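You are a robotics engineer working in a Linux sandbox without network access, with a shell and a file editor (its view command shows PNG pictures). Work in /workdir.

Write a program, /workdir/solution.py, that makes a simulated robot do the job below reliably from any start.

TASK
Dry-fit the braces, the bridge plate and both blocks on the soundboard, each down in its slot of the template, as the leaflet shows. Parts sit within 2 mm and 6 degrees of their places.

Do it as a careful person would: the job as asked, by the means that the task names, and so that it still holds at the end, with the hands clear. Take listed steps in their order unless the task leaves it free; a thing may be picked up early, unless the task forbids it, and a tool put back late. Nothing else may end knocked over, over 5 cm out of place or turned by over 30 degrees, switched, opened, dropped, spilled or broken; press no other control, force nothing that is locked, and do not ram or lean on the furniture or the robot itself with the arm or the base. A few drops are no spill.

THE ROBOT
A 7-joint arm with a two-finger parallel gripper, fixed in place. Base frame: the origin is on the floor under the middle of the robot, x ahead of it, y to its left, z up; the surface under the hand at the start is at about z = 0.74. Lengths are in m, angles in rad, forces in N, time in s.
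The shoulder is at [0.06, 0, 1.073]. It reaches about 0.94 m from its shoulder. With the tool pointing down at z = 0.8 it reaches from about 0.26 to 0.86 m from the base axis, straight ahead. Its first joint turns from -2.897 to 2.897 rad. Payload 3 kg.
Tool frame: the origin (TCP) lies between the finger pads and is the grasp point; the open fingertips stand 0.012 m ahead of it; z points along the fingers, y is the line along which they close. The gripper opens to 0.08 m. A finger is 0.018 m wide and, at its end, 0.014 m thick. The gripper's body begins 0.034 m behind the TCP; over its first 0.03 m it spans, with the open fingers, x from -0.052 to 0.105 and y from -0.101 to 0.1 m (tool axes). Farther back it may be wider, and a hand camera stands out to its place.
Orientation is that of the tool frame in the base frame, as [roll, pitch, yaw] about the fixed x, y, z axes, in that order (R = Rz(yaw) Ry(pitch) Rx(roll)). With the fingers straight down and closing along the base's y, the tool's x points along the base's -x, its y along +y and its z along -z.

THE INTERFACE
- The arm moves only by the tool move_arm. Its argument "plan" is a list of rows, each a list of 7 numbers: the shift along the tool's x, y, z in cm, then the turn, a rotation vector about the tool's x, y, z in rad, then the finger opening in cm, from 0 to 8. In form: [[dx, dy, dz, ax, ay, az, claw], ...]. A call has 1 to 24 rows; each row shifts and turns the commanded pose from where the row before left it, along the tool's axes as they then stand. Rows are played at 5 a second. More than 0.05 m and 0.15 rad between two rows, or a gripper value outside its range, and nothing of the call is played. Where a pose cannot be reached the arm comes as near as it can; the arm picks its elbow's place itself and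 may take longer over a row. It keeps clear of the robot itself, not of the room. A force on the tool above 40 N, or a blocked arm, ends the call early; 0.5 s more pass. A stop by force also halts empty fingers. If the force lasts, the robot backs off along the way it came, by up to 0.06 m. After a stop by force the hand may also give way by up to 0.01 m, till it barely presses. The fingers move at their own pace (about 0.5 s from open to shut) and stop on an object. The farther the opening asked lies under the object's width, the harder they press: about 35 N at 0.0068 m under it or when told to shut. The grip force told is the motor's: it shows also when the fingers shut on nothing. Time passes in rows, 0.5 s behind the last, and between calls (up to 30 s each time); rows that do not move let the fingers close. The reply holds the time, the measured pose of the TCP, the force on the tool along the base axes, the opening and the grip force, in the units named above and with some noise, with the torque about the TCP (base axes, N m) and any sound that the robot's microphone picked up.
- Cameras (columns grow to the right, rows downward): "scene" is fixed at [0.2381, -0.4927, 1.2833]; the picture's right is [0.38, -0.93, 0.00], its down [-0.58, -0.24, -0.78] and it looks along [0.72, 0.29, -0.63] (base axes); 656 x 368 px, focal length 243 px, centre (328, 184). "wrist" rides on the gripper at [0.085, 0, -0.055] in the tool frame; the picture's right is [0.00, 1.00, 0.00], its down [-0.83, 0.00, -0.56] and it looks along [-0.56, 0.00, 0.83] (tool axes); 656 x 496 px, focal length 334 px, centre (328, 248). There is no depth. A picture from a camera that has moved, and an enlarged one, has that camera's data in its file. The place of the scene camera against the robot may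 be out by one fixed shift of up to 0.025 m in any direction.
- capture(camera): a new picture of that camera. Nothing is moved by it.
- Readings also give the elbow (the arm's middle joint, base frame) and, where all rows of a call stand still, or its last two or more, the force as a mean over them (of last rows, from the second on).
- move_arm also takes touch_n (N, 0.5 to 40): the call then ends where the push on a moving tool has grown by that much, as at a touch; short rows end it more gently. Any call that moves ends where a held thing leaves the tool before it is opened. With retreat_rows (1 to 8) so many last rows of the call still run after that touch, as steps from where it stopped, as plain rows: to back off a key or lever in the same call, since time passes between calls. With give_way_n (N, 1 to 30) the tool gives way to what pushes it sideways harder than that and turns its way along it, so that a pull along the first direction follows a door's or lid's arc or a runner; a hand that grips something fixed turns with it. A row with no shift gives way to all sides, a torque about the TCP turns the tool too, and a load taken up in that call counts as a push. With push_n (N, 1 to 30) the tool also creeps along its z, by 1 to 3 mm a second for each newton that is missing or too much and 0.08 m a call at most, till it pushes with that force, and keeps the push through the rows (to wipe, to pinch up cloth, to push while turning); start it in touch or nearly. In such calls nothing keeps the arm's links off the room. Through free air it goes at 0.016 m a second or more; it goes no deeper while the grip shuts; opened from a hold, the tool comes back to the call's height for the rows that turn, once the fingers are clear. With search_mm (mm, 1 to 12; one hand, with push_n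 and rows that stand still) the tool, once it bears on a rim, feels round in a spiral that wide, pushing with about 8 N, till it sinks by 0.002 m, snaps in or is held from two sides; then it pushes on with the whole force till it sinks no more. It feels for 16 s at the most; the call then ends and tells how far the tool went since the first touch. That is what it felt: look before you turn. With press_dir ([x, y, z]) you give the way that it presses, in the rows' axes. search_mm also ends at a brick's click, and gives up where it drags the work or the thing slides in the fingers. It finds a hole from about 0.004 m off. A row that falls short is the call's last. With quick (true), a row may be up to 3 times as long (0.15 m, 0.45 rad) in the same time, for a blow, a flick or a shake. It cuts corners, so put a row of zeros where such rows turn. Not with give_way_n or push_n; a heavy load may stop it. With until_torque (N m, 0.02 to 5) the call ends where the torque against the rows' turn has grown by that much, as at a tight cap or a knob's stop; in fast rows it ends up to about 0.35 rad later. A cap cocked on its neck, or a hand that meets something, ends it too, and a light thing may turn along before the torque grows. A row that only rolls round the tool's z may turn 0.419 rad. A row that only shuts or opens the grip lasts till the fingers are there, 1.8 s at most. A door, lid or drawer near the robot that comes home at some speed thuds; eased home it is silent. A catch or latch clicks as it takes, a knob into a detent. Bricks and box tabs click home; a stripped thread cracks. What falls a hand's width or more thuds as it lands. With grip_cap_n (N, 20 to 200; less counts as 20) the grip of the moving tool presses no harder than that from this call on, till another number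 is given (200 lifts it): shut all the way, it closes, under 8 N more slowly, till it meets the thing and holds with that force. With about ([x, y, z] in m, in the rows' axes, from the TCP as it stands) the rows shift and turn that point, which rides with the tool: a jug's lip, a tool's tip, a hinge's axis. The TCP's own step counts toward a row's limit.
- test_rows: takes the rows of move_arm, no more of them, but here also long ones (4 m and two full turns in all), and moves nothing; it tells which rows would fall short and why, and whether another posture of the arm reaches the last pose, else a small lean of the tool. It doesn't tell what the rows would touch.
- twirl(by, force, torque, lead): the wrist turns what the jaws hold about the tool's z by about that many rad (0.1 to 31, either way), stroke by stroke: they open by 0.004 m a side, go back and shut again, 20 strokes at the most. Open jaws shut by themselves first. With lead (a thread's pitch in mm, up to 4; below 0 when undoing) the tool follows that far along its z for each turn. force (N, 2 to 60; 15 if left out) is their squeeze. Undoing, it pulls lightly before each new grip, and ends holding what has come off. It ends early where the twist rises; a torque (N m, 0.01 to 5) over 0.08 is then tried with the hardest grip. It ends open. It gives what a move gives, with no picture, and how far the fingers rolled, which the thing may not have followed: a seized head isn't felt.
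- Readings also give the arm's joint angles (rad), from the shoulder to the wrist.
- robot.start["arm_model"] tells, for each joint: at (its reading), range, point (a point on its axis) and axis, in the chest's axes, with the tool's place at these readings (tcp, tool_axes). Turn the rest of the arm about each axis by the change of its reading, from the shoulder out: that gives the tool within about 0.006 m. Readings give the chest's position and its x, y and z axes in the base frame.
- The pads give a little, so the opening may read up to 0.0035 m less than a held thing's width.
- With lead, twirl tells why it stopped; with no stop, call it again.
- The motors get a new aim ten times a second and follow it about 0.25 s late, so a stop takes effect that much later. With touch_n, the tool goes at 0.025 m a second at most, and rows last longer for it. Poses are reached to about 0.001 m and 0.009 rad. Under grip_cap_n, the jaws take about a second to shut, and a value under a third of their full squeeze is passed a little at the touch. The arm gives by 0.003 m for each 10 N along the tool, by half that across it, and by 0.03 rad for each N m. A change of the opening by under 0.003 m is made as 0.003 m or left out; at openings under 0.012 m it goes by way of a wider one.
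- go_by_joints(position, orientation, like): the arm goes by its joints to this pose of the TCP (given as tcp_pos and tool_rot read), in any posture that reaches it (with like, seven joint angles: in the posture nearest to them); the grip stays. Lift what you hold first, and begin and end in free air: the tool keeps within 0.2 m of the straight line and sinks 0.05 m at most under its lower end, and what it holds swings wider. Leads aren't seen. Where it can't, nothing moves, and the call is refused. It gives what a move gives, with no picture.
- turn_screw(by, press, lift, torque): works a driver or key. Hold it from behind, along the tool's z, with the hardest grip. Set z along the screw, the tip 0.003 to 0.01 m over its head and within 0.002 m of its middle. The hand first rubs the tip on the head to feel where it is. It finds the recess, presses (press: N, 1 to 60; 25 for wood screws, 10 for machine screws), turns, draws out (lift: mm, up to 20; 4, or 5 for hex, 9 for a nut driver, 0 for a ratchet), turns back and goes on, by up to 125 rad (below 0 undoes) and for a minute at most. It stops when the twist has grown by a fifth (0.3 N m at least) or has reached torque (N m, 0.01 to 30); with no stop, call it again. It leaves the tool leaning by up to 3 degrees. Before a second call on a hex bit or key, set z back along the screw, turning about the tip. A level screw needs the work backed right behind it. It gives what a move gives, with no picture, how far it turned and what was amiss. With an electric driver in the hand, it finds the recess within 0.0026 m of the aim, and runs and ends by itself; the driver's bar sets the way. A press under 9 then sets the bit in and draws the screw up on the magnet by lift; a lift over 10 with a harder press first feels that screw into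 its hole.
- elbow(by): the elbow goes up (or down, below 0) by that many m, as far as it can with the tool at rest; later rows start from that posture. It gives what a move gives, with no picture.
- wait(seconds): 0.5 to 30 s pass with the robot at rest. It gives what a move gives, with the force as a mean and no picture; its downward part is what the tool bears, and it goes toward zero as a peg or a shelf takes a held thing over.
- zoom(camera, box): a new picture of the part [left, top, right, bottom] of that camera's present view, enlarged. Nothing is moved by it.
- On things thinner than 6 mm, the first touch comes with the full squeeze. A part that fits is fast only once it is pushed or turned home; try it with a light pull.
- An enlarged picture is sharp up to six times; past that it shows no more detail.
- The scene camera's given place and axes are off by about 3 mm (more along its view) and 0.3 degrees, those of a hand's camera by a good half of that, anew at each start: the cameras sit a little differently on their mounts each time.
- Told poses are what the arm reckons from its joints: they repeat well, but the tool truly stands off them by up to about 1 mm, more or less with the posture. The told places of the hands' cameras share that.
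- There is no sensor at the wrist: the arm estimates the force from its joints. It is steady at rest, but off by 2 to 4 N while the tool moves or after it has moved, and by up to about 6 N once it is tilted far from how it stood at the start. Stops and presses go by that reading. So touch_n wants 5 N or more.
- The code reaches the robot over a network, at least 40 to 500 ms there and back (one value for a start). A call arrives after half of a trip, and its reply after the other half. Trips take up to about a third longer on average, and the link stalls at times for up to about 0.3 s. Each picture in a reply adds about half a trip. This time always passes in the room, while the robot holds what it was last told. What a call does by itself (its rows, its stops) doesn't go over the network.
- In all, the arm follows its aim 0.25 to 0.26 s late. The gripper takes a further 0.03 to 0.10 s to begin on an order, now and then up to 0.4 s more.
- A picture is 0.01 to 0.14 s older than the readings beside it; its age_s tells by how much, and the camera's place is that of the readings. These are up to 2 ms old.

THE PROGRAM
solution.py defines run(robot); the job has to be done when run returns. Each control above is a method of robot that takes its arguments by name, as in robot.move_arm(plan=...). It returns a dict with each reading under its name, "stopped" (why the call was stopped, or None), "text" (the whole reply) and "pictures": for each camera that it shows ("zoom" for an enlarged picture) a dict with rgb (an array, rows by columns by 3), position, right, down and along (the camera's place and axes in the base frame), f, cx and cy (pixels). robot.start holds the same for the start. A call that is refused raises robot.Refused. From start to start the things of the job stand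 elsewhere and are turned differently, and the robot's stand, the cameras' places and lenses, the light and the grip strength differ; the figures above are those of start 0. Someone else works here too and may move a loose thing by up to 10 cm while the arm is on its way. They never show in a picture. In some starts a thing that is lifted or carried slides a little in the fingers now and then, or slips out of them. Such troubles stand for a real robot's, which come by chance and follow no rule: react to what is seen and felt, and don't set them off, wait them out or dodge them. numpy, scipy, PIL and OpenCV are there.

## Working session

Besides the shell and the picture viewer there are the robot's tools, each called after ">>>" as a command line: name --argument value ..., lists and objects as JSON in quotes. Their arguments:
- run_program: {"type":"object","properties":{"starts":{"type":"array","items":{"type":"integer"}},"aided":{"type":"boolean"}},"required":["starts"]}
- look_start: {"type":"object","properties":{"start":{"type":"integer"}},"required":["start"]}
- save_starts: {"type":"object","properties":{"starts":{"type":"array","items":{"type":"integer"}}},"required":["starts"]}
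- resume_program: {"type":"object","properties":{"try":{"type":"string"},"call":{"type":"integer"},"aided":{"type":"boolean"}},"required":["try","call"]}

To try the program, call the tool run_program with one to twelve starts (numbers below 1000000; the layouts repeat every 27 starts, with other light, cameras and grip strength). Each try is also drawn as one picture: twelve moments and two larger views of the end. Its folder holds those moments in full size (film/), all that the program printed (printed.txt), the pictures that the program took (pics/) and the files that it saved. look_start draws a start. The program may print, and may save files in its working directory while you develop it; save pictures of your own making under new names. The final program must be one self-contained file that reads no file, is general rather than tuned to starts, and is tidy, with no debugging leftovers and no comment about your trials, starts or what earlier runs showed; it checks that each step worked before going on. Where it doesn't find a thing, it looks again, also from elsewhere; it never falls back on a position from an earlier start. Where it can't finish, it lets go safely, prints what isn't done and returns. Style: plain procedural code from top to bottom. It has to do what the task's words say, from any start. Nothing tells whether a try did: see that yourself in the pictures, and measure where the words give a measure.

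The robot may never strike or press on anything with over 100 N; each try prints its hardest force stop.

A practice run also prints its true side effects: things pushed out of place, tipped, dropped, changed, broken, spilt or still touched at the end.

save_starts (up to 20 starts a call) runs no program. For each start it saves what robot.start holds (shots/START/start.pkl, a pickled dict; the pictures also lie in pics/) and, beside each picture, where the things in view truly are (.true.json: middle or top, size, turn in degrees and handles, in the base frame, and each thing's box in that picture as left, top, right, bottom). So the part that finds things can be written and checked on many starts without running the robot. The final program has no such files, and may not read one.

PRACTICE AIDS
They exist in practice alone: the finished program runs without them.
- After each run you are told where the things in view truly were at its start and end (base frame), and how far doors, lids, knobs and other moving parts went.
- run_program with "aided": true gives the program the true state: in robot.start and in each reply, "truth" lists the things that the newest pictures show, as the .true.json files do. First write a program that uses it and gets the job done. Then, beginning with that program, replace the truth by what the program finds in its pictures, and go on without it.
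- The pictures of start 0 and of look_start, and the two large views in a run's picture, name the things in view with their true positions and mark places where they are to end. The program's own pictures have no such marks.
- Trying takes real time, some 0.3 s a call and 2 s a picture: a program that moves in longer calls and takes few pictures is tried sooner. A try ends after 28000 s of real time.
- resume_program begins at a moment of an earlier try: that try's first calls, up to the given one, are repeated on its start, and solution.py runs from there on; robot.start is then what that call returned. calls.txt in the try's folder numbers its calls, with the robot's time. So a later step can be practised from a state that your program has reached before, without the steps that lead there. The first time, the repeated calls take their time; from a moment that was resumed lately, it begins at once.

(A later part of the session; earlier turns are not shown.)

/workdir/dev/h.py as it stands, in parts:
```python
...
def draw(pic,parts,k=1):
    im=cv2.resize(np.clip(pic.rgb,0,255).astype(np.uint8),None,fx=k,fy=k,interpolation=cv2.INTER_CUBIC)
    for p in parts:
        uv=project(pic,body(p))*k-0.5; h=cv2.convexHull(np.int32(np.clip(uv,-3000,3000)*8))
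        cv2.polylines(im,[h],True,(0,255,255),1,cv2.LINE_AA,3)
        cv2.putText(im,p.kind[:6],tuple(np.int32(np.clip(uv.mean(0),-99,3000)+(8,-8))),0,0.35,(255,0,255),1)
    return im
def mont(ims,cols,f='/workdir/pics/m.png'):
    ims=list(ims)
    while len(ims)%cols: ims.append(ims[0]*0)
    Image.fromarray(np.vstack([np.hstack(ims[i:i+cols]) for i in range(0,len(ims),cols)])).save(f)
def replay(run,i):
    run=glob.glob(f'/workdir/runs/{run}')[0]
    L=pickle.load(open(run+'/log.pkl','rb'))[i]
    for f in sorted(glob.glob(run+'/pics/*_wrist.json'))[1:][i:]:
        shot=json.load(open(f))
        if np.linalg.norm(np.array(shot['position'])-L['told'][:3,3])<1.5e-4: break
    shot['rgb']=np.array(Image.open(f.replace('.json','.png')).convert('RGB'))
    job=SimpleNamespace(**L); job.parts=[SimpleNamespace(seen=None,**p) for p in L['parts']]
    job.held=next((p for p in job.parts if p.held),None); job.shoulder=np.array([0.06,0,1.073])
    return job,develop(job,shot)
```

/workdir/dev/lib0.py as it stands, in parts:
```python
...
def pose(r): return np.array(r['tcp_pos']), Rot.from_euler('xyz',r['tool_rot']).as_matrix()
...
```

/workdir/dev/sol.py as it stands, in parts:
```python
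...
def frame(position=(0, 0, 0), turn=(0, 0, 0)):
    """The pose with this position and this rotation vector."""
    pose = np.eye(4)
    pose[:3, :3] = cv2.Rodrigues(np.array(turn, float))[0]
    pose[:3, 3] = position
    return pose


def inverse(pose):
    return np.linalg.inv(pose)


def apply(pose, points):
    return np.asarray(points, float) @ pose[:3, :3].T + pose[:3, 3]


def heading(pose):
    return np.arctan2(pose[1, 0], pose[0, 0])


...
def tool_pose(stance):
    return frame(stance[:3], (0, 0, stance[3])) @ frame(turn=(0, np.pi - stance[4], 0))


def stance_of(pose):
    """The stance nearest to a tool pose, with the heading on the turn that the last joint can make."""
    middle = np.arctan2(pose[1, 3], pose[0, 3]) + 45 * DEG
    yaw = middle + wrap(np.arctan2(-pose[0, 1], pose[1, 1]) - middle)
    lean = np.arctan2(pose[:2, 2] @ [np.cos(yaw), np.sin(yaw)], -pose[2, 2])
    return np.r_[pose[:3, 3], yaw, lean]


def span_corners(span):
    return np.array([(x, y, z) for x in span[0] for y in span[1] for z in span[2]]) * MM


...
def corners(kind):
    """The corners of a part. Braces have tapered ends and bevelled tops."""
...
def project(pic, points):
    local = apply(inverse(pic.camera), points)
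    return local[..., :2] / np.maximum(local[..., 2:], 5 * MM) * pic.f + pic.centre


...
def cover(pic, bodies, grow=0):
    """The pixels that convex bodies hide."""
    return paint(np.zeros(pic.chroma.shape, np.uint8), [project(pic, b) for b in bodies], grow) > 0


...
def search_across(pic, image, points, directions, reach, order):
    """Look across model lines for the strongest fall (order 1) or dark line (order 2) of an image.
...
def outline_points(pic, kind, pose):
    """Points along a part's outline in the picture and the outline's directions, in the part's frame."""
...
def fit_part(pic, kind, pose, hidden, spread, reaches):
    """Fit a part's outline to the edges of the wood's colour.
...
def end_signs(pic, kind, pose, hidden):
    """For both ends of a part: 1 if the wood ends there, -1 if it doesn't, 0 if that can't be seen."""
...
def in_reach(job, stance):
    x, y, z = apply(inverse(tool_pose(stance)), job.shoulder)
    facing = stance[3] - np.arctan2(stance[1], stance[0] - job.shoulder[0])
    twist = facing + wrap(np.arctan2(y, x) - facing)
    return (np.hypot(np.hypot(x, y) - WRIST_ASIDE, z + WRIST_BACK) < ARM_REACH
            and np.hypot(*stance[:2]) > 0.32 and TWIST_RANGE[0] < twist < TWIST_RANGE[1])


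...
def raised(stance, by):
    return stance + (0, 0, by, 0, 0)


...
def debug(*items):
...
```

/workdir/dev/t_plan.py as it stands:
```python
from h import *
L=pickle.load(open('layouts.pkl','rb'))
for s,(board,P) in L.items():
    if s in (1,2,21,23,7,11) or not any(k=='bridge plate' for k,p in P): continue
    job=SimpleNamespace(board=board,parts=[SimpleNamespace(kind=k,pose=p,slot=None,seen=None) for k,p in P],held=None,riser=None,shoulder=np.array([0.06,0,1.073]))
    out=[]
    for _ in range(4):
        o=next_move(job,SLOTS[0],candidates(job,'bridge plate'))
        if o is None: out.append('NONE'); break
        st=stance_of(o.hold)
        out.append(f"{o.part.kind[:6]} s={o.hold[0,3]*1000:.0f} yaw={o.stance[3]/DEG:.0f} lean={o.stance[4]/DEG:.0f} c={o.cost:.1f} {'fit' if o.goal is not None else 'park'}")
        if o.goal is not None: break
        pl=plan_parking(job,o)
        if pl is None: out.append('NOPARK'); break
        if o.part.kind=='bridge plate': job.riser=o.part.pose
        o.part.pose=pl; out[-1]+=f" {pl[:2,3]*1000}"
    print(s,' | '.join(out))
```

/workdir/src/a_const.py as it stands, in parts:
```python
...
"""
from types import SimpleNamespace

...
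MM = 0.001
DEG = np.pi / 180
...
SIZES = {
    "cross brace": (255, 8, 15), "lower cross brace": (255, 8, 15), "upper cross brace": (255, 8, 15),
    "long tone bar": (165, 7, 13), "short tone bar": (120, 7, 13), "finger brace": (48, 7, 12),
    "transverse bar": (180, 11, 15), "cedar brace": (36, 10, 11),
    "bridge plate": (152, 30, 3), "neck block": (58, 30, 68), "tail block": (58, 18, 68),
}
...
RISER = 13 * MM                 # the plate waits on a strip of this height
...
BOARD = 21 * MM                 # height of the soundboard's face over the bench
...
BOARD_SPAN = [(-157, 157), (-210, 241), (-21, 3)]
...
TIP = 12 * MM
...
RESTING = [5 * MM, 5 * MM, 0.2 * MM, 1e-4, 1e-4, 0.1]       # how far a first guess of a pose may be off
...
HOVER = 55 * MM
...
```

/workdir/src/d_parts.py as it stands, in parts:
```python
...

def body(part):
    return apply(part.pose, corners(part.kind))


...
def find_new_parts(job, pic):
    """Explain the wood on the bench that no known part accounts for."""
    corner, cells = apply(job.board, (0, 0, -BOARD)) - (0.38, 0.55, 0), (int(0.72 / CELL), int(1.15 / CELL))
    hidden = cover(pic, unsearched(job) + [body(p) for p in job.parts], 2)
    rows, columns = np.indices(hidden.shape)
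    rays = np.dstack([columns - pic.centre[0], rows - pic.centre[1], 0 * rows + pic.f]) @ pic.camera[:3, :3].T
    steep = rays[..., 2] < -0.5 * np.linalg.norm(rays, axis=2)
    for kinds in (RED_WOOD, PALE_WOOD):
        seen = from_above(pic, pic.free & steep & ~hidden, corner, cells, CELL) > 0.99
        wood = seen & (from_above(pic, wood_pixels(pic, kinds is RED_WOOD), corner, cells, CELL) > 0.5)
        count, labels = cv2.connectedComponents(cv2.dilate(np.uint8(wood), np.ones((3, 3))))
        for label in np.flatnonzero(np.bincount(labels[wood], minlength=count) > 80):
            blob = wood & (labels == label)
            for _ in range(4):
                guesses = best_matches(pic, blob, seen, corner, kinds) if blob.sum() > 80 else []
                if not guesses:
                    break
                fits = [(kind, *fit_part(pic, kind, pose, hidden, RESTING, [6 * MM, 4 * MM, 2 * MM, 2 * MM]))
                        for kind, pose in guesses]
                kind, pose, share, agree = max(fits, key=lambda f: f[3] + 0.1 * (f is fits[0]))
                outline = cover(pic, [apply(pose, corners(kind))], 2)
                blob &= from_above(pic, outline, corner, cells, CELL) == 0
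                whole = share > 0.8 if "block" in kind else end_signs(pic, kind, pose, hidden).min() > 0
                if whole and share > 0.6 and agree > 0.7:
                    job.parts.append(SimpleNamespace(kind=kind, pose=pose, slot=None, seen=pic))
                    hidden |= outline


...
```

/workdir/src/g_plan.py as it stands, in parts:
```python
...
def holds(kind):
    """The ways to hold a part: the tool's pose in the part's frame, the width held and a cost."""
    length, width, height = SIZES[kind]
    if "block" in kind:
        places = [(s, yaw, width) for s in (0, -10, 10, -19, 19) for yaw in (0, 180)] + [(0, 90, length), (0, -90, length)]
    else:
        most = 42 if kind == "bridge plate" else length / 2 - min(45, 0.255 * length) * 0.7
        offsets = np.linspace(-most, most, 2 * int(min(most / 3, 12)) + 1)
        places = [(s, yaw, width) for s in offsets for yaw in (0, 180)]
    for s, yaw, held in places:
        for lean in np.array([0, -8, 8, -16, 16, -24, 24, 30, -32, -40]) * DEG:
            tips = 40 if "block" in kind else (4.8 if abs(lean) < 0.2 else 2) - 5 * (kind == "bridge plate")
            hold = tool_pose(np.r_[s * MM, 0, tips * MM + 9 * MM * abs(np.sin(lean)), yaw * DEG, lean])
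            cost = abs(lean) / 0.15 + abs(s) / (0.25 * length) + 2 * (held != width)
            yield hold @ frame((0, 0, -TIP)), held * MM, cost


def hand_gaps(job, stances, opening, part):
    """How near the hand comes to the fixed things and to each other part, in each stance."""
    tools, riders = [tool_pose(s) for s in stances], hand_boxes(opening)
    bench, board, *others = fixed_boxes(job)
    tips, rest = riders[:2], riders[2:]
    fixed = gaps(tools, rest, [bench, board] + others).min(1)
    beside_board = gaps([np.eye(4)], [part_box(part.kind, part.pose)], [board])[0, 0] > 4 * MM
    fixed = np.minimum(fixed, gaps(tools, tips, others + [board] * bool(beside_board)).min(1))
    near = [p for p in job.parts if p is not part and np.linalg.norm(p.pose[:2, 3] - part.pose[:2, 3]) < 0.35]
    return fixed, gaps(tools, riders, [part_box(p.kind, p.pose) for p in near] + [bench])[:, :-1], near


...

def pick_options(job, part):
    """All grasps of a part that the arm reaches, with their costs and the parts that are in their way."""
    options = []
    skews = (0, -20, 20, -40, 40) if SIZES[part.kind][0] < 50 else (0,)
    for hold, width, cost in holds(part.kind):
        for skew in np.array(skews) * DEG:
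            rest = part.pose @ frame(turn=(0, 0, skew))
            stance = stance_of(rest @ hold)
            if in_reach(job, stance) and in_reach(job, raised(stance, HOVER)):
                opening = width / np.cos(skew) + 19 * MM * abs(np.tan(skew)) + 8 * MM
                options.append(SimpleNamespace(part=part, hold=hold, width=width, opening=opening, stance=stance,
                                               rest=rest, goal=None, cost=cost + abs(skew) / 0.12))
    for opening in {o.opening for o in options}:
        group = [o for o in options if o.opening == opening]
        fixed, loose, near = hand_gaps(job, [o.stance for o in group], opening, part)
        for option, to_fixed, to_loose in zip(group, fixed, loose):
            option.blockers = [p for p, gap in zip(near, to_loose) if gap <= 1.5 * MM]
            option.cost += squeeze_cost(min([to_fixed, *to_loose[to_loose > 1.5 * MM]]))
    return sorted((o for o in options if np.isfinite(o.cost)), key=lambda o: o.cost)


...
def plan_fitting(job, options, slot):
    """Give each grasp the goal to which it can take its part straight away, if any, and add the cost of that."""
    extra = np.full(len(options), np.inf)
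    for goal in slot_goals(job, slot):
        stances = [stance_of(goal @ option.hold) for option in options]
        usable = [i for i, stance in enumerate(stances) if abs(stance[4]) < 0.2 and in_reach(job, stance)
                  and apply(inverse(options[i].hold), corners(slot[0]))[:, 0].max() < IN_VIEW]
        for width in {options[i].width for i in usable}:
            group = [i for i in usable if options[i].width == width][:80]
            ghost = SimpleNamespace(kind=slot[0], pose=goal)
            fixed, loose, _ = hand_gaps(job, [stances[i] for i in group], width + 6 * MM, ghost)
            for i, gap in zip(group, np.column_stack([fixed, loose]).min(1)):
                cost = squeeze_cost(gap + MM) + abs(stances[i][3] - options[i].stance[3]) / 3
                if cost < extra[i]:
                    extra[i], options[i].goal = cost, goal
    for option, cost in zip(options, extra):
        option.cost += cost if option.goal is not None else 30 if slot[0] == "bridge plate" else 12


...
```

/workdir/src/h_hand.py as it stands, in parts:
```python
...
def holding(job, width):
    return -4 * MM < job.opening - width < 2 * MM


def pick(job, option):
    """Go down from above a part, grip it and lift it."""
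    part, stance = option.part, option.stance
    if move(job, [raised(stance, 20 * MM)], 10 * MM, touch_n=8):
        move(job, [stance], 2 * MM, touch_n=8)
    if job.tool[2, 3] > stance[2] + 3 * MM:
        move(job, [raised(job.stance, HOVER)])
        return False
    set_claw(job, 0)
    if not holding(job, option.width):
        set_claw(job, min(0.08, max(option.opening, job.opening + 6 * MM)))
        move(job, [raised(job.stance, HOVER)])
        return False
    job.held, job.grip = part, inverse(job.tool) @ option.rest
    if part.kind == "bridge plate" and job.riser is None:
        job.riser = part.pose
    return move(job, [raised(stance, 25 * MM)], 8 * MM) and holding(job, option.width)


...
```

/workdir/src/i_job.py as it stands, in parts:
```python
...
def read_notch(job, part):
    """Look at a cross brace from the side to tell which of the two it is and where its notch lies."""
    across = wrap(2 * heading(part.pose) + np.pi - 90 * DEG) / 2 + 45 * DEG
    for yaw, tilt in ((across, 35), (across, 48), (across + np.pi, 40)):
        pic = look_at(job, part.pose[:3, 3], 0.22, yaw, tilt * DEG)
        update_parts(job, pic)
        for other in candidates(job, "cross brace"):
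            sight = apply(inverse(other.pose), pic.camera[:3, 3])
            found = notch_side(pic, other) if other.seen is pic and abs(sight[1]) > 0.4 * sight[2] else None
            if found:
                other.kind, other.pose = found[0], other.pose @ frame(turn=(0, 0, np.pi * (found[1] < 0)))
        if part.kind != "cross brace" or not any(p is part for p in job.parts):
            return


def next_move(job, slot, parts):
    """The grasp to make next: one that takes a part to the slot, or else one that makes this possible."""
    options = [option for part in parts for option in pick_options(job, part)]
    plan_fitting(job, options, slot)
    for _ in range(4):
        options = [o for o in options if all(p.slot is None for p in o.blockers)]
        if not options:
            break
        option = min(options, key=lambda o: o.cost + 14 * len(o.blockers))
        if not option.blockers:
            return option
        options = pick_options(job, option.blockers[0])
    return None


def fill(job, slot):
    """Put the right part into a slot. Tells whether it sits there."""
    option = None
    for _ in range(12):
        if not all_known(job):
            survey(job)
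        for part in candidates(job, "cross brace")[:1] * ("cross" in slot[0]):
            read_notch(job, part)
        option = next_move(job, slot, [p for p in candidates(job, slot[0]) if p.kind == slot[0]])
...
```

```bash
cd /workdir && python3 - <<'E'
p='src/g_plan.py'; s=open(p).read()
a=s.index("    for s, yaw, held in places:"); b=s.index("def hand_gaps")
s=s[:a]+'''    for s, yaw, held in places:
        for lean in np.array([0, -8, 8, -16, 16, -24, 24, 30, -32, -40]) * DEG:
            steep = abs(lean) < 0.2
            heights = [40] if "block" in kind else [-0.3, -3] if kind == "bridge plate" else [4.8 if steep else 2]
            for tips in heights:
                hold = tool_pose(np.r_[s * MM, 0, tips * MM + 9 * MM * abs(np.sin(lean)), yaw * DEG, lean])
                cost = abs(lean) / 0.15 + abs(s) / (0.25 * length) + 2 * (held != width) - (tips < -1)
                yield hold @ frame((0, 0, -TIP)), held * MM, cost, steep and tips > -1


'''+s[b:]
a=s.index("def pick_options"); b=s.index("    for opening in {o.opening")
s=s[:a]+'''def pick_options(job, part):
    """All grasps of a part that the arm reaches, with their costs and the parts that are in their way."""
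    options = []
    plate = part.kind == "bridge plate"
    skews = (0, -12, 12, -24, 24) if plate else (0, -20, 20, -40, 40) if SIZES[part.kind][0] < 50 else (0,)
    on_rest = plate and part.pose[2, 3] - job.board[2, 3] + BOARD > RISER / 2 and job.riser is None
    for hold, width, cost, fits in holds(part.kind):
        if cost < 0 and not on_rest:
            continue
        for skew in np.array(skews) * DEG:
            rest = part.pose @ frame((hold[0, 3], 0, 0), (0, 0, skew)) @ frame((-hold[0, 3], 0, 0))
            stance = stance_of(rest @ hold)
            if in_reach(job, stance) and in_reach(job, raised(stance, HOVER)):
                opening = width / np.cos(skew) + 19 * MM * abs(np.tan(skew)) + 8 * MM
                options.append(SimpleNamespace(part=part, hold=hold, width=width, opening=opening, stance=stance,
                                               rest=rest, goal=None, fits=fits and not (plate and skew),
                                               cost=cost + abs(skew) / 0.12))
'''+s[b:]
s=s.replace("if abs(stance[4]) < 0.2 and in_reach(job, stance)","if options[i].fits and in_reach(job, stance)")
s=s.replace("""        if cost < 0 and not on_rest:
            continue
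""","""        if plate and not on_rest and not fits:
            continue
""")
s=s.replace("ghost = SimpleNamespace(kind=slot[0], pose=goal)","ghost = Part(slot[0], goal)")
open(p,'w').write(s)

p='src/i_job.py'; s=open(p).read()
a=s.index("def next_move"); b=s.index("def fill")
s=s[:a]+'''def first_grasp(job, options, waiting):
    """The best of these grasps or, if parts are in its way, the first grasp that clears them away."""
    tried = []
    for option in sorted(options, key=lambda o: o.cost + 14 * len(o.blockers)):
        if not option.blockers:
            return option
        if len(waiting) < 2 and option.blockers not in tried and not any(p.slot or p in waiting for p in option.blockers):
            tried.append(option.blockers)
            grasps = [first_grasp(job, pick_options(job, p), waiting + [option.part]) for p in option.blockers]
            if all(grasps):
                return min(grasps, key=lambda o: o.cost)
    return None


def next_move(job, slot, parts):
    """The grasp to make next: one that takes a part to the slot, or else one that makes this possible."""
    options = [option for part in parts for option in pick_options(job, part)]
    plan_fitting(job, options, slot)
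    return first_grasp(job, options, [])


'''+s[b:]
s=s.replace("not any(p is part for p in job.parts)","part not in job.parts")
open(p,'w').write(s)

p='src/d_parts.py'; s=open(p).read()
s=s.replace("SimpleNamespace(kind=kind, pose=pose, slot=None, seen=pic)","Part(kind, pose, seen=pic)")
s=s.replace("def body(part):",'''@dataclass(eq=False)
class Part:
    kind: str
    pose: np.ndarray
    slot: tuple = None      # the slot that it sits in
    seen: object = None     # the last picture that showed it


def body(part):''')
open(p,'w').write(s)
p='src/a_const.py'; s=open(p).read()
s=s.replace("from types import","from dataclasses import dataclass\nfrom types import")
open(p,'w').write(s)
p='src/h_hand.py'; s=open(p).read()
s=s.replace("return -4 * MM < job.opening - width < 2 * MM","return -5 * MM < job.opening - width < 3 * MM")
s=s.replace("""    if not holding(job, option.width):
        set_claw""","""    if not option.fits and option.width / 2 < job.opening < option.opening - 4 * MM:
        option.width = job.opening
    if not holding(job, option.width):
        set_claw""")
open(p,'w').write(s)
p='dev/h.py'; s=open(p).read()
s=s.replace("job.parts=[SimpleNamespace(seen=None,**p) for p in L['parts']]","job.parts=[Part(**{k:v for k,v in p.items() if k!='held'}) for p in L['parts']]")
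s=s.replace("next((p for p in job.parts if p.held),None)","next((p for p,q in zip(job.parts,L['parts']) if q['held']),None)")
open(p,'w').write(s)
p='dev/t_plan.py'; s=open(p).read()
s=s.replace("SimpleNamespace(kind=k,pose=p,slot=None,seen=None)","Part(k,p)").replace("out=[]","out=[]; t=time.time()").replace("print(s,","print(s,round(time.time()-t,1),")
open(p,'w').write(s)
E
python3 dev/build.py dev/x_debug.py && cd dev && python3 t_plan.py
```

```text
1047 lines
0 2.2 bridge s=-46 yaw=-166 lean=-40 c=34.7 park [ 395.4 -485. ] | bridge s=-0 yaw=90 lean=0 c=0.5 fit
4 2.4 bridge s=11 yaw=153 lean=-32 c=41.4 park [424.5 237.2] | bridge s=0 yaw=180 lean=0 c=0.0 fit
5 3.1 tail b s=-0 yaw=2 lean=0 c=0.0 park [396.2 353.4] | bridge s=-44 yaw=-1 lean=8 c=2.0 fit
6 1.9 bridge s=-48 yaw=4 lean=30 c=36.5 park [ 393.7 -406.2] | bridge s=-0 yaw=-0 lean=0 c=0.0 fit
8 2.0 bridge s=-40 yaw=23 lean=24 c=34.5 park [ 427.5 -485.8] | bridge s=-0 yaw=-0 lean=0 c=0.0 fit
9 3.2 neck b s=-10 yaw=-16 lean=0 c=0.7 park [545.9 395.2] | bridge s=-44 yaw=-5 lean=8 c=2.1 fit
13 3.1 tail b s=-22 yaw=13 lean=16 c=3.2 park [393.3 271.4] | bridge s=-47 yaw=-14 lean=24 c=36.4 park [ 756.2 -487.2] | NONE
14 2.1 bridge s=-40 yaw=-1 lean=24 c=32.7 park [ 454.3 -525.5] | bridge s=-0 yaw=-0 lean=0 c=0.0 fit
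16 1.2 bridge s=-44 yaw=-8 lean=8 c=2.1 fit
19 1.2 bridge s=-40 yaw=-13 lean=8 c=2.0 fit
20 5.3 neck b s=-2 yaw=10 lean=8 c=0.9 park [396.1 353.7] | tail b s=-2 yaw=-4 lean=8 c=0.9 park [ 395.8 -126.3] | bridge s=-17 yaw=159 lean=-32 c=37.5 park [ 425.6 -526.3] | bridge s=0 yaw=-0 lean=0 c=1.0 fit
25 3.2 neck b s=-0 yaw=5 lean=0 c=0.0 park [395.7 317.3] | bridge s=-33 yaw=-10 lean=8 c=1.8 fit
26 2.1 bridge s=-40 yaw=-8 lean=24 c=36.2 park [ 396.2 -486.1] | bridge s=-0 yaw=90 lean=0 c=0.5 fit
```

>>> run_program --starts '[5,13,3]' --aided true

```text
start 5: the program ran to its end; ended at 851 s after 340 calls; force stops 1, the hardest at 40 N; side effects: none; picture: runs/020_start5/film.png
truly, at the start (base frame, m): lower cross brace middle [0.635, 0.203, 0.748], turned -9.0 degrees; upper cross brace middle [0.666, 0.256, 0.747], turned -2.0 degrees; transverse bar middle [0.705, 0.295, 0.747], turned 2.0 degrees; long tone bar middle [0.691, 0.332, 0.746], turned 3.0 degrees; short tone bar middle [0.683, 0.408, 0.746], turned -30.0 degrees; finger brace middle [0.475, -0.339, 0.746], turned 0.0 degrees; finger brace middle [0.698, -0.331, 0.746], turned 16.0 degrees; finger brace middle [0.585, -0.388, 0.746], turned 10.0 degrees; finger brace middle [0.578, -0.343, 0.746], turned -25.0 degrees; finger brace middle [0.532, -0.426, 0.746], turned -32.0 degrees; finger brace middle [0.664, -0.394, 0.746], turned 0.0 degrees; cedar brace middle [0.508, -0.367, 0.745], turned -11.0 degrees; cedar brace middle [0.607, -0.454, 0.745], turned 7.0 degrees; cedar brace middle [0.472, -0.494, 0.745], turned -10.0 degrees; cedar brace middle [0.605, -0.542, 0.745], turned -21.0 degrees; neck block middle [0.773, -0.336, 0.774], turned -97.0 degrees
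truly, at the end (base frame, m): lower cross brace middle [0.635, -0.055, 0.768], turned -45.0 degrees; upper cross brace middle [0.695, -0.055, 0.768], turned -135.0 degrees; transverse bar middle [0.705, 0.295, 0.747], turned 2.0 degrees; long tone bar middle [0.67, 0.041, 0.767], turned 13.0 degrees; short tone bar middle [0.641, 0.069, 0.767], turned 13.0 degrees; finger brace middle [0.614, -0.079, 0.767], turned 45.0 degrees; finger brace middle [0.698, -0.331, 0.746], turned 16.0 degrees; finger brace middle [0.716, -0.079, 0.767], turned -45.0 degrees; finger brace middle [0.588, -0.048, 0.768], turned 45.0 degrees; finger brace middle [0.773, -0.023, 0.767], turned -44.0 degrees; finger brace middle [0.745, -0.051, 0.767], turned -45.0 degrees; cedar brace middle [0.508, -0.367, 0.745], turned -11.0 degrees; cedar brace middle [0.607, -0.454, 0.745], turned 7.0 degrees; cedar brace middle [0.472, -0.494, 0.745], turned -10.0 degrees; cedar brace middle [0.605, -0.542, 0.745], turned -21.0 degrees; neck block middle [0.773, -0.336, 0.774], turned -97.0 degrees

start 13: the program ran to its end; ended at 1739 s after 633 calls; force stops 0; side effects: none; picture: runs/020_start13/film.png
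truly, at the start (base frame, m): lower cross brace middle [0.787, 0.198, 0.748], turned 3.0 degrees; upper cross brace middle [0.69, 0.25, 0.747], turned 2.0 degrees; transverse bar middle [0.734, 0.294, 0.747], turned -4.0 degrees; long tone bar middle [0.637, 0.336, 0.746], turned 3.0 degrees; short tone bar middle [0.73, 0.383, 0.746], turned 17.0 degrees; finger brace middle [0.479, -0.326, 0.746], turned 31.0 degrees; finger brace middle [0.571, -0.437, 0.746], turned -16.0 degrees; cedar brace middle [0.496, -0.425, 0.745], turned -26.0 degrees; cedar brace middle [0.443, -0.454, 0.745], turned -3.0 degrees; neck block middle [0.77, -0.347, 0.774], turned -114.0 degrees; tail block middle [0.791, -0.415, 0.774], turned -77.0 degrees; bridge plate middle [0.802, -0.479, 0.755], turned -80.0 degrees
truly, at the end (base frame, m): lower cross brace middle [0.636, -0.055, 0.768], turned -45.0 degrees; upper cross brace middle [0.69, 0.25, 0.747], turned 2.0 degrees; transverse bar middle [0.665, -0.207, 0.768], turned 0.0 degrees; long tone bar middle [0.637, 0.336, 0.746], turned 3.0 degrees; short tone bar middle [0.73, 0.383, 0.746], turned 17.0 degrees; finger brace middle [0.585, -0.051, 0.767], turned 45.0 degrees; finger brace middle [0.614, -0.08, 0.767], turned 45.0 degrees; finger brace middle [0.744, -0.051, 0.767], turned -45.0 degrees; finger brace middle [0.716, -0.079, 0.767], turned -45.0 degrees; finger brace middle [0.557, -0.023, 0.767], turned 45.0 degrees; finger brace middle [0.773, -0.022, 0.767], turned -45.0 degrees; cedar brace middle [0.722, -0.238, 0.766], turned 0.0 degrees; cedar brace middle [0.717, -0.175, 0.766], turned -90.0 degrees; cedar brace middle [0.608, -0.238, 0.766], turned 0.0 degrees; neck block middle [0.665, -0.257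, 0.795], turned -90.0 degrees; tail block middle [0.665, 0.122, 0.795], turned -90.0 degrees

start 3: the program ran to its end; ended at 820 s after 351 calls; force stops 0; side effects: none; picture: runs/020_start3/film.png
truly, at the start (base frame, m): lower cross brace middle [0.752, 0.192, 0.748], turned -13.0 degrees; upper cross brace middle [0.704, 0.254, 0.747], turned -1.0 degrees; transverse bar middle [0.731, 0.302, 0.747], turned 0.0 degrees; long tone bar middle [0.626, 0.336, 0.746], turned -1.0 degrees; short tone bar middle [0.772, 0.399, 0.746], turned 21.0 degrees; finger brace middle [0.556, -0.337, 0.746], turned -3.0 degrees; finger brace middle [0.667, -0.343, 0.746], turned -6.0 degrees; finger brace middle [0.585, -0.401, 0.746], turned -3.0 degrees; finger brace middle [0.666, -0.378, 0.746], turned 4.0 degrees; finger brace middle [0.453, -0.31, 0.746], turned 20.0 degrees; finger brace middle [0.592, -0.465, 0.746], turned 26.0 degrees; cedar brace middle [0.506, -0.373, 0.745], turned 12.0 degrees; cedar brace middle [0.675, -0.46, 0.745], turned 7.0 degrees; cedar brace middle [0.574, -0.521, 0.745], turned 17.0 degrees; cedar brace middle [0.532, -0.458, 0.745], turned -29.0 degrees; neck block middle [0.745, -0.35, 0.774], turned -113.0 degrees
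truly, at the end (base frame, m): lower cross brace middle [0.635, -0.055, 0.768], turned -45.0 degrees; upper cross brace middle [0.694, -0.055, 0.768], turned -135.0 degrees; transverse bar middle [0.731, 0.302, 0.747], turned 0.0 degrees; long tone bar middle [0.67, 0.041, 0.767], turned 13.0 degrees; short tone bar middle [0.641, 0.069, 0.767], turned 13.0 degrees; finger brace middle [0.556, -0.337, 0.746], turned -3.0 degrees; finger brace middle [0.613, -0.08, 0.767], turned 45.0 degrees; finger brace middle [0.744, -0.051, 0.767], turned -45.0 degrees; finger brace middle [0.716, -0.08, 0.767], turned -45.0 degrees; finger brace middle [0.588, -0.049, 0.768], turned 45.0 degrees; finger brace middle [0.772, -0.023, 0.767], turned -45.0 degrees; cedar brace middle [0.506, -0.373, 0.745], turned 12.0 degrees; cedar brace middle [0.675, -0.46, 0.745], turned 7.0 degrees; cedar brace middle [0.574, -0.521, 0.745], turned 17.0 degrees; cedar brace middle [0.532, -0.458, 0.745], turned -29.0 degrees; neck block middle [0.745, -0.35, 0.774], turned -113.0 degrees
```

```bash
cd /workdir && cat > dev/lg.sh <<'E'
#!/bin/bash
# compact log: one line per slot
grep -v '^    #' runs/$1/log.txt | grep -v '^board' | sed 's/^  pic /p/' | tr '\n' ' ' | sed 's/slot (/\n(/g' | sed 's/-0\.0/0/g; s/\b0\.0\b/0/g' | cut -c1-${2:-420}; echo
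E
chmod +x dev/lg.sh; dev/lg.sh 020_start5; dev/lg.sh 020_start13; grep -h STOP runs/020_*/log.txt | grep -v "as much as was asked" | cut -c1-250
```

```text
p0 p1 p2 
('bridge plate', 0, 77, 0) p3 p4 plan tail block [-10.0 0 52.0 | 0 180.0 0] 0.69 False p5 plan bridge plate [-43.7 0 12.8 | 0 172.0 0] 2.04 True p6 p7 free [1.9 0.7 -0.3 | 0 0 -0.7] 0.98 held [1.5 0.8 0 | 0 0 -0.7] 0.98 down [0 0.3 3.8 | 0.1 0.2 0.4] 3.93 p8 seated [1.1 0 -0.5 | 0 0.1 0.1] 1.28 1.00 1.00 
('lower cross brace', -30.05, 30.05, -45) p9 plan lower cross brace [-96.0 0 16.8 | 0 180.0 0] 1.72 True p10 p11 free [-2.1 0 1.0 | 0 0.5 -0.5] 1.00 held [-0.5 0 0 | 0 0 -0.5] 1.00 down [0 0.3 0.2 | -0.1 0 0] 0.22 p12 seated [-0.8 0.4 2.1 | 0 0.7 0.1] 3.84 1.00 0.85 
('upper cross brace', 30.05, 30.05, -135) plan upper cross brace [64.0 0 16.8 | -180.0 0 0] 1.78 True p13 not confirmed p14 p15 p16 plan upper cross brace [64.0 0 16.8 | -180.0 0 0] 1.78 True p17 not confirmed p18 p19 p20 plan upper cross brace [64.0 0 16.8 | -180.0 0 0] 1.78 True p21 not confirmed p22 p23 p24 plan upper cross brace [64.0 0 16.8 | -180.0 0 0] 1.78 True p25 not confirmed p26 p27 p28 plan upper cross b
('long tone bar', 5, 126, 13) plan long tone bar [-4.4 0 16.8 | 0 180.0 0] 0.17 True p36 not confirmed p37 p38 plan long tone bar [-4.4 0 16.8 | 0 180.0 0] 0.17 True p39 not confirmed p40 p41 plan long tone bar [-4.4 0 16.8 | 0 180.0 0] 0.17 True p42 not confirmed p43 p44 plan long tone bar [-4.4 0 16.8 | 0 180.0 0] 0.17 True p45 not confirmed p46 p47 plan long tone bar [-4.4 0 16.8 | 0 180.0 0] 0.17 True p48 not con
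('short tone bar', -24, 154, 13) plan short tone bar [0 0 16.8 | 0 180.0 0] 0.25 True p54 not confirmed p55 p56 plan short tone bar [0 0 16.8 | 0 180.0 0] 0.25 True p57 not confirmed p58 p59 plan short tone bar [0 0 16.8 | -180.0 0 0] 0.25 True p60 replanned plan short tone bar [0 0 16.8 | 0 180.0 0] 0.25 True p61 not confirmed p62 p63 plan short tone bar [0 0 16.8 | 0 180.0 0] 0.25 True p64 not confirmed p65 p66 pla
('finger brace', 107.83, 61.87, -45) plan finger brace [0 0 16.8 | 0 180.0 0] 0.08 True p70 p71 free [-4.0 0.1 2.4 | 0 4.9 0.1] 0.92 held [-0.3 0 0 | 0 0 0] 0.98 down [0 -0.3 1.5 | 0.2 -0.2 0] 1.53 p72 seated [0.2 0.1 0.8 | 0 0.3 -0.3] 0.98 0.89 0.95 
('finger brace', 79.55, 33.59, -45) plan finger brace [0 0 16.8 | 0 180.0 0] 0.26 True p73 p74 free [-1.8 0.1 1.0 | 0 2.0 0.1] 1.00 held [-0.3 0.1 0 | 0 0 0] 1.00 down [0.9 -0.1 -0.7 | -0.5 0 0] -0.67 p75 seated [-0.6 0.1 1.8 | 0 0.1 -0.3] 1.93 0.84 1.00 
('finger brace', 51.27, 5.3, -45) plan finger brace [0 0 16.8 | 0 180.0 0] 0.32 True p76 p77 free [0.5 0.3 -0.5 | 0 0.2 0] 1.00 held [0.1 0.3 0 | 0 0 -0.1] 1.00 down [0.6 0 -0.8 | 0.2 0 0.2] -0.76 p78 seated [-0.4 0 1.4 | 0 0.1 0.1] 1.52 0.84 1.00 
('finger brace', -51.27, 5.3, 45) plan finger brace [0 0 16.8 | -180.0 0 0] 0.41 True p79 not confirmed p80 plan finger brace [3.1 0 16.8 | -180.0 0 0] 0.52 True p81 p82 free [3.7 -1.2 2.8 | 0 -4.6 0] 1.00 held [-0.3 -1.0 0 | 0 0 0] 1.00 down [-0.3 0.1 1.6 | 0 -0.1 0] 1.65 p83 seated [0.3 -0.1 2.3 | 0 -0.2 0] 2.46 0.89 1.00 
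('finger brace', -79.55, 33.59, 45) plan finger brace [0 0 16.8 | -180.0 0 0] 0.41 True p84 not confirmed p85 plan finger brace [0 0 16.8 | -180.0 0 0] 0.41 True p86 not confirmed p87 plan finger brace [0 0 16.8 | -180.0 0 0] 0.41 True p88 not confirmed p89 plan finger brace [0 0 16.8 | -180.0 0 0] 0.41 True p90 not confirmed p91 plan finger brace [0 0 16.8 | -180.0 0 0] 0.41 True p92 p93 free [4.5 -0.7 6.8 | 0 1.3 -

p0 p1 p2 
('bridge plate', 0, 77, 0) p3 p4 plan tail block [-22.3 0 54.0 | 0 164.0 0] 3.17 False p5 plan bridge plate [-46.9 0 11.6 | 0 156.0 0] 36.39 False p6 pick failed 0.05 FAILED p7 
('lower cross brace', -30.05, 30.05, -45) p8 plan lower cross brace [-46.3 0 17.9 | 0 -172.0 0] 4.23 True p9 not confirmed p10 p11 p12 plan lower cross brace [-46.3 0 17.9 | 0 -172.0 0] 4.19 True p13 p14 free [0.2 -0.7 -1.3 | 0 1.0 0.1] 1.00 held [0.2 -0.6 0 | 0 0 0.1] 1.00 down [0.3 0.2 -0.1 | 0 0 0] -0.12 p15 seated [0 0.3 0.9 | 0 0.5 0] 2.02 1.00 0.90 
('upper cross brace', 30.05, 30.05, -135) plan upper cross brace [62.3 0 17.9 | 179.6 0 12.6] 2.73 True p16 not confirmed p17 p18 p19 plan upper cross brace [62.3 0 17.9 | 179.6 0 12.6] 2.73 True p20 not confirmed p21 p22 p23 plan upper cross brace [62.3 0 17.9 | 179.6 0 12.6] 2.73 True p24 not confirmed p25 p26 p27 plan upper cross brace [62.3 0 17.9 | 179.6 0 12.6] 2.73 True p28 not confirmed p29 p30 p31 plan upper
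('long tone bar', 5, 126, 13) p62 p63 plan long tone bar [-4.4 0 16.8 | 0 180.0 0] 0.17 True p64 not confirmed p65 p66 plan long tone bar [-4.4 0 16.8 | 0 180.0 0] 0.27 True p67 not confirmed p68 p69 plan long tone bar [-4.4 0 16.8 | 0 180.0 0] 0.34 True p70 not confirmed p71 p72 plan long tone bar [-4.4 0 16.8 | 0 180.0 0] 0.40 True p73 not confirmed p74 p75 plan long tone bar [-4.4 0 16.8 | 0 180.0 0] 0.45 True p76
('short tone bar', -24, 154, 13) p99 p100 plan short tone bar [0 0 16.8 | 0 180.0 0] 0.02 True p101 not confirmed p102 p103 plan short tone bar [0 0 16.8 | -180.0 0 0] 0.02 True p104 not confirmed p105 p106 plan short tone bar [0 0 16.8 | 0 180.0 0] 0.02 True p107 not confirmed p108 p109 plan short tone bar [0 0 16.8 | 0 180.0 0] 0.02 True p110 not confirmed p111 p112 plan short tone bar [0 0 16.8 | -180.0 0 0] 0.02 
('finger brace', 107.83, 61.87, -45) p136 p137 plan finger brace [0 0 16.8 | -180.0 0 0] 0.17 True p138 not confirmed p139 plan finger brace [0 0 16.8 | 0 180.0 0] 0.26 True p140 p141 free [-3.5 0.1 2.4 | 0 4.9 0.1] 1.00 held [0.2 0 0 | 0 0 -0.1] 1.00 down [0.4 0.1 -0.2 | -0.1 0.1 -0.1] -0.22 p142 seated [0.4 0.1 0.7 | 0 0.6 0.3] 1.05 1.00 0.92 
('finger brace', 79.55, 33.59, -45) plan finger brace [0 0 16.8 | 0 180.0 0] 0.39 True p143 p144 free [-3.5 1.0 2.4 | 0 4.5 -0.2] 1.00 held [-0.1 0.9 0 | 0 0 -0.1] 1.00 down [0.1 -0.1 -0.1 | 0.1 0 -0.3] 09 p145 seated [0.2 0.1 1.0 | 0 0.8 -0.1] 1.43 1.00 0.94 
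('finger brace', 51.27, 5.3, -45) plan finger brace [0 0 16.8 | 0 180.0 0] 0.46 True p146 p147 free [-0.8 -0.6 1.2 | 0 1.4 0.1] 1.00 held [0.6 -0.6 0 | 0 0 0.1] 1.00 down [0.6 0.1 -0.4 | 0 -0.1 -0.2] -0.35 p148 seated [0.6 0.2 0.2 | 0 0 -0.1] 0.71 1.00 1.00 
('finger brace', -51.27, 5.3, 45) plan finger brace [-1.7 0 17.9 | 0 172.0 0] 1.12 True p149 replanned plan finger brace [-9.3 0 16.8 | 0 180.0 0] 0.95 True p150 replanned plan finger brace [-1.7 0 17.9 | 0 172.0 0] 1.11 True p151 p152 free [-7.0 -0.2 3.0 | 0 6.0 -0.1] 1.00 held [-0.8 -0.6 0 | 0 0 0.1] 1.00 down [0.2 0.1 0.4 | 0.2 0.1 0.1] 0.41 p153 seated [0.4 0.1 1.5 | 0 0.3 0.2] 1.70 0.88 0.92 
('finger brace', -79.55, 33.59, 45) plan finger brace [0 0 16.8 | 0 180.0 0] 0.08 True p154 p155 free [-5.0 -0.1 3.8 | 0 5.8 0] 0.97 held [0.2 -0.4 0 | 0 0 -0.1] 0.97 down [0.3 0.2 -0.6 | 0 0 -0.2] -0.56 p156 seated [0.3 0.1 0.8 | 0 0.2 0.3] 0.97 0.89 0.99 
('finger brace', -107.83, 61.87, 45) plan finger brace [0 0 16.8 | -180.0 0 0] 0.36 True p157 p158 free [5.0 0.4 3.3 | 0 -5.9 0.1] 1.00 held [0.4 0.7 0 | 0 0 -0.1] 1.00 down [-0.1 0.2 0 | 0.1 0.2 0.2] 01 p159 seated [0.1 -0.1 1.5 | 0 -0.2 0.2] 1.63 0.89 0.96 
('transverse bar', 0, -122, 0) plan transverse bar [-9.8 0 16.8 | 0 180.0 0] 0.24 True p160 not confirmed p161 p162 plan transverse bar [-9.8 0 16.8 | 0 180.0 0] 0.24 True p163 not confirmed p164 p165 plan transverse bar [-9.8 0 16.8 | 0 180.0 0] 0.24 True p166 not confirmed p167 p168 plan transverse bar [-9.8 0 16.8 | 0 180.0 0] 0.24 True p169 not confirmed p170 p171 plan transverse bar [-9.8 0 16.8 | 0 180.0 0] 0.2
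('cedar brace', 52, -91, 90) plan cedar brace [0 0 16.8 | 0 180.0 0] 0.36 True p178 replanned plan cedar brace [0 0 16.8 | -180.0 0 0] 0.37 True p179 replanned plan cedar brace [0 0 16.8 | 0 180.0 0] 0.36 True p180 replanned plan cedar brace [0 0 16.8 | -180.0 0 0] 0.36 True p181 p182 free [0.9 -0.4 0.2 | 0 -2.1 -0.1] 1.00 held [0.2 -0.3 0 | 0 0 -0.1] 1.00 down [-0.6 0 -1.2 | -0.1 -0.2 0.1] -1.18 p183 seated [-0.9 0.
('cedar brace', -52, -91, 90) plan cedar brace [0 0 16.8 | 0 180.0 0] 0.51 True p184 pick failed 0.02 FAILED p185 
('cedar brace', 57, -153, 0) plan cedar brace [0 0 16.8 | 0 180.0 0] 2.52 True p186 not confirmed plan cedar brace [0 0 16.8 | -180.0 0 0] 2.65 True p187 p188 free [0 0.3 -0.5 | 0 -1.7 0] 1.00 held [0 0.3 0 | 0 0 0] 1.00 down [-0.5 0.3 -0.5 | -0.1 0 -0.1] -0.49 p189 seated [-0.1 0 0.9 | 0 -1.3 -0.1] 1.36 1.00 1.00 
('cedar brace', -57, -153, 0) plan cedar brace [0 0 16.8 | -180.0 0 0] 2.53 True p190 p191 free [1.1 0.5 0.6 | 0 -3.8 0] 1.00 held [-0.5 0.5 0 | 0 0 0] 1.00 down [-0.7 0.2 -0.3 | 0.3 0.2 0.2] -0.28 p192 seated [-1.2 0 -1.2 | 0 -2.3 0] 2.42 1.00 1.00 
('neck block', 0, -172, 0) plan neck block [0 0 52.0 | -180.0 0 0] 0.14 True p193 p194 free [-0.7 1.2 0.6 | 0.1 1.6 0.5] 0.97 held [-0.6 1.3 0 | 0 0 0.2] 0.83 down [-1.0 -0.1 -1.6 | 0.3 0.2 0.1] -1.56 p195 seated [-1.3 0.2 -1.5 | 0 1.3 0] 2.53 0.91 0.99 
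('tail block', 0, 207, 0) plan tail block [0 0 52.0 | -180.0 0 0] 0.00 True p196 replanned plan tail block [0 0 52.0 | 0 180.0 0] 0.00 True p197 p198 free [0.3 -0.3 0.1 | -0.1 -0.9 0.2] 1.00 held [0.1 -0.2 0 | 0 0 0.3] 1.00 down [0.2 -0.5 -1.2 | 0 -0.2 -0.1] -1.22 p199 seated [1.4 -0.4 -1.9 | 0 -1.0 0] 2.81 1.00 0.98 p200 cpu 218 s 

    #260 t=672.2 move 1  -> [744.9 -50.9 776.3] op=13.2 g=0 F=[ 0. -3. -2.] STOP stopped in row 1: the force on the tool passed its limit at 40 N (the readings are from after the stop); the commanded pose is now the measured one 
```

```bash
cd /workdir && cat > dev/t1.py <<'E'
from h import *
ims=[]
for run,i in (('020_start5',13),('020_start5',36),('020_start5',84),('020_start13',160)):
    job,pic=replay(run,i)
    part=min([p for p in job.parts if p.slot is None],key=lambda p:np.linalg.norm(p.pose[:2,3]-job.tool[:2,3]) if 'upper' not in p.kind or i!=13 else 0)
    ray = part.pose[:3, 3] - pic.camera[:3, 3]
    others = [body(p) for p in job.parts if p is not part]
    hidden = cover(pic, [apply(job.board, span_corners(BOARD_SPAN))] + others, 2)
    pose, share, agree = fit_part(pic, part.kind, part.pose, hidden, RESTING, [4 * MM, 2 * MM, 1.5 * MM])
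    debug(part.kind,ray[2]/np.linalg.norm(ray),apply(inverse(pic.camera), body(part))[:, 2].min(),inverse(part.pose)@pose,share,agree,end_signs(pic,part.kind,pose,hidden))
    im=draw(pic,[Part(part.kind,pose)]); im[hidden]//=2; ims.append(im)
mont(ims,2)
E
cd dev && python3 t1.py
```

```text
upper cross brace -0.66 0.11 [-1.2 -0.3 0.1 | 0.0 0.0 -0.3] 1.00 0.68 [1 1]
long tone bar -0.83 0.11 [-0.4 -0.2 0.1 | 0.0 -0.0 -0.0] 1.00 0.63 [1 1]
finger brace -0.84 0.14 [1.1 0.3 -0.0 | -0.0 -0.0 0.2] 1.00 0.67 [1 1]
transverse bar -0.80 0.11 [-1.4 0.2 0.1 | -0.0 0.0 0.2] 1.00 0.67 [1 1]
```

View /workdir/pics/m.png

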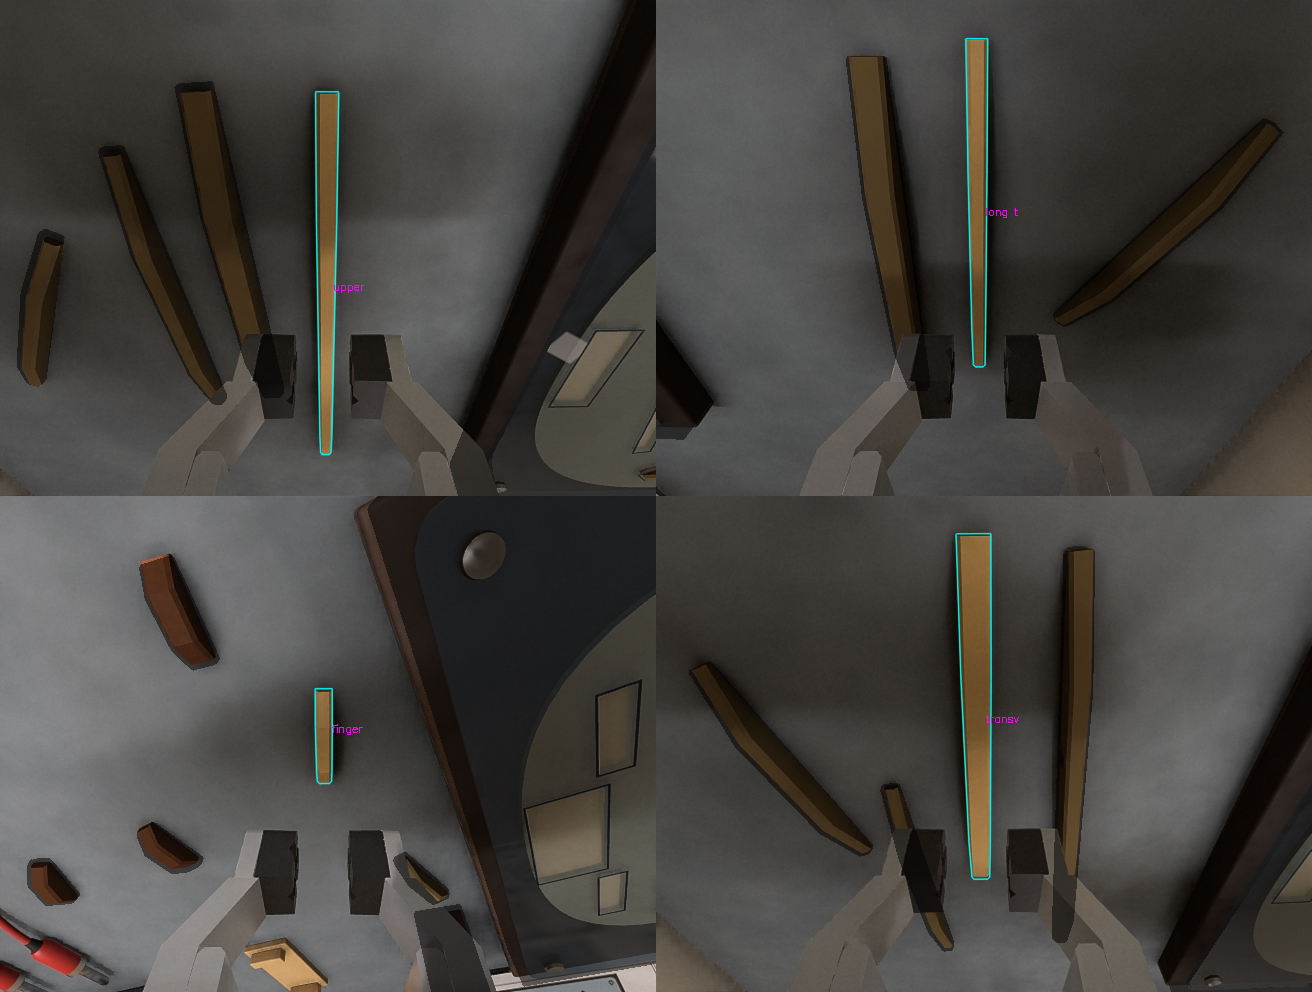

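```bash
cd /workdir && cat > dev/t1.py <<'E'
from h import *
import matplotlib; matplotlib.use('Agg'); import matplotlib.pyplot as plt
fig,ax=plt.subplots(3,4,figsize=(15,9))
for c,(run,i) in enumerate((('020_start5',36),('020_start5',84),('020_start13',160),('020_start5',74))):
    job,pic=replay(run,i)
    part=job.held or min([p for p in job.parts if p.slot is None],key=lambda p:np.linalg.norm(p.pose[:2,3]-job.tool[:2,3]))
    hidden=~pic.free
    pose, share, agree = fit_part(pic, part.kind, job.tool@job.grip if job.held else part.pose, hidden, RESTING, [4 * MM, 2 * MM, 1.5 * MM])
    pts,d=outline_points(pic,part.kind,pose)
    n,off,(a,b,cc)=search_across(pic,pic.chroma,apply(pose,pts),d@pose[:3,:3].T,1.5*MM,1)
    ax[0,c].plot(off,'.'); ax[0,c].grid()
    L=SIZES[part.kind][0]*MM
    uv=project(pic,apply(pose,[(-0.2*L*np.sign(np.cos(heading(pose)-stance_of(job.tool)[3])),y,0.010) for y in (-0.0035,0.0035)]))
    r=int(uv[0,1]); x0=int(uv[:,0].min())-12; x1=int(uv[:,0].max())+13
    for k,col in enumerate('rgb'): ax[1,c].plot(np.arange(x0,x1)+0.5,pic.rgb[r,x0:x1,k],col+'.-')
    ax[1,c].plot(np.arange(x0,x1)+0.5,pic.chroma[r,x0:x1]*500,'k.-')
    m=np.flatnonzero(cover(pic,[apply(pose,corners(part.kind))])[r]); 
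    for x in (m[0],m[-1]+1): ax[1,c].axvline(x)
    u=project(pic,apply(pose,corners(part.kind))); y0=int(u[:,1].min())-8
    ax[2,c].imshow(np.clip(pic.rgb[max(y0,0):y0+110,x0-20:x1+20]/200,0,1))
plt.tight_layout(); plt.savefig('/workdir/pics/m.png',dpi=85)
E
cd dev && python3 t1.py
```

```text
Traceback (most recent call last):
  File "/workdir/dev/t1.py", line 2, in <module>
    import matplotlib; matplotlib.use('Agg'); import matplotlib.pyplot as plt
    ^^^^^^^^^^^^^^^^^
ModuleNotFoundError: No module named 'matplotlib'
```

```bash
cd /workdir && cat > dev/t1.py <<'E'
from h import *
ims=[]
for c,(run,i) in enumerate((('020_start5',36),('020_start5',84),('020_start13',160),('020_start5',74))):
    job,pic=replay(run,i)
    part=job.held or min([p for p in job.parts if p.slot is None],key=lambda p:np.linalg.norm(p.pose[:2,3]-job.tool[:2,3]))
    hidden=~pic.free
    pose, share, agree = fit_part(pic, part.kind, job.tool@job.grip if job.held else part.pose, hidden, RESTING, [4 * MM, 2 * MM, 1.5 * MM])
    pts,d=outline_points(pic,part.kind,pose)
    n,off,(a,b,cc)=search_across(pic,pic.chroma,apply(pose,pts),d@pose[:3,:3].T,1.5*MM,1)
    print(off[::max(1,len(off)//24)])
    u=project(pic,apply(pose,corners(part.kind))); y0=max(0,int(u[:,1].min())-8); x0=int(u[:,0].mean())-27
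    k=6
    hull=cv2.convexHull(np.int32(((u-(x0,y0))*k-0.5)*8))
    row=[]
    for im in (pic.rgb[y0:y0+70,x0:x0+54]*1.3,np.dstack([pic.chroma[y0:y0+70,x0:x0+54]*700]*3)):
        im=cv2.resize(np.clip(im,0,255).astype(np.uint8),None,fx=k,fy=k,interpolation=cv2.INTER_NEAREST)
        cv2.polylines(im,[hull],True,(0,255,255),1,cv2.LINE_AA,3); row.append(im)
    ims.append(np.vstack(row))
mont(ims,4)
E
cd dev && python3 t1.py
```

```text
[0.9 2.  2.3 2.4 2.7 2.3 2.4 2.7 2.7 2.5 2.4 2.  0.3 0.7 1.2 1.2 1.3 1.4 1.2 0.8 1.  1.  0.7 0.6 0.6 0.1]
[ 2.8  2.6  2.5  2.4  2.5  2.2  1.6  0.1 -0.6 -0.6  0.3  1.1  1.1  1.3  1.3  1.1  1.5  1.7  1.6  1.5  1.4  1.  -0.2 -0.7  0.5  1.9  2.3  2.5  2.7]
[ 1.   0.4  0.8  0.9  0.5  0.7  0.6 -1.4  0.9  1.1  2.1  2.5  2.5  2.6  2.3  2.5  2.4  2.2  2.   1.3  0.1  0.7  0.8  1.1  1.1  1. ]
[ 1.9 -1.5 -3.2 -4.9 -4.7 -1.5 -1.8 -1.4 -0.2 -0.6  2.4  0.8 -3.1 -3.2  0.2  1.   2.4  0.6  0.1  0.1  0.2  0.7  1.1 -0.2 -0.2  0.9  0.7  0.2  0.3  0.  -0.1]
```

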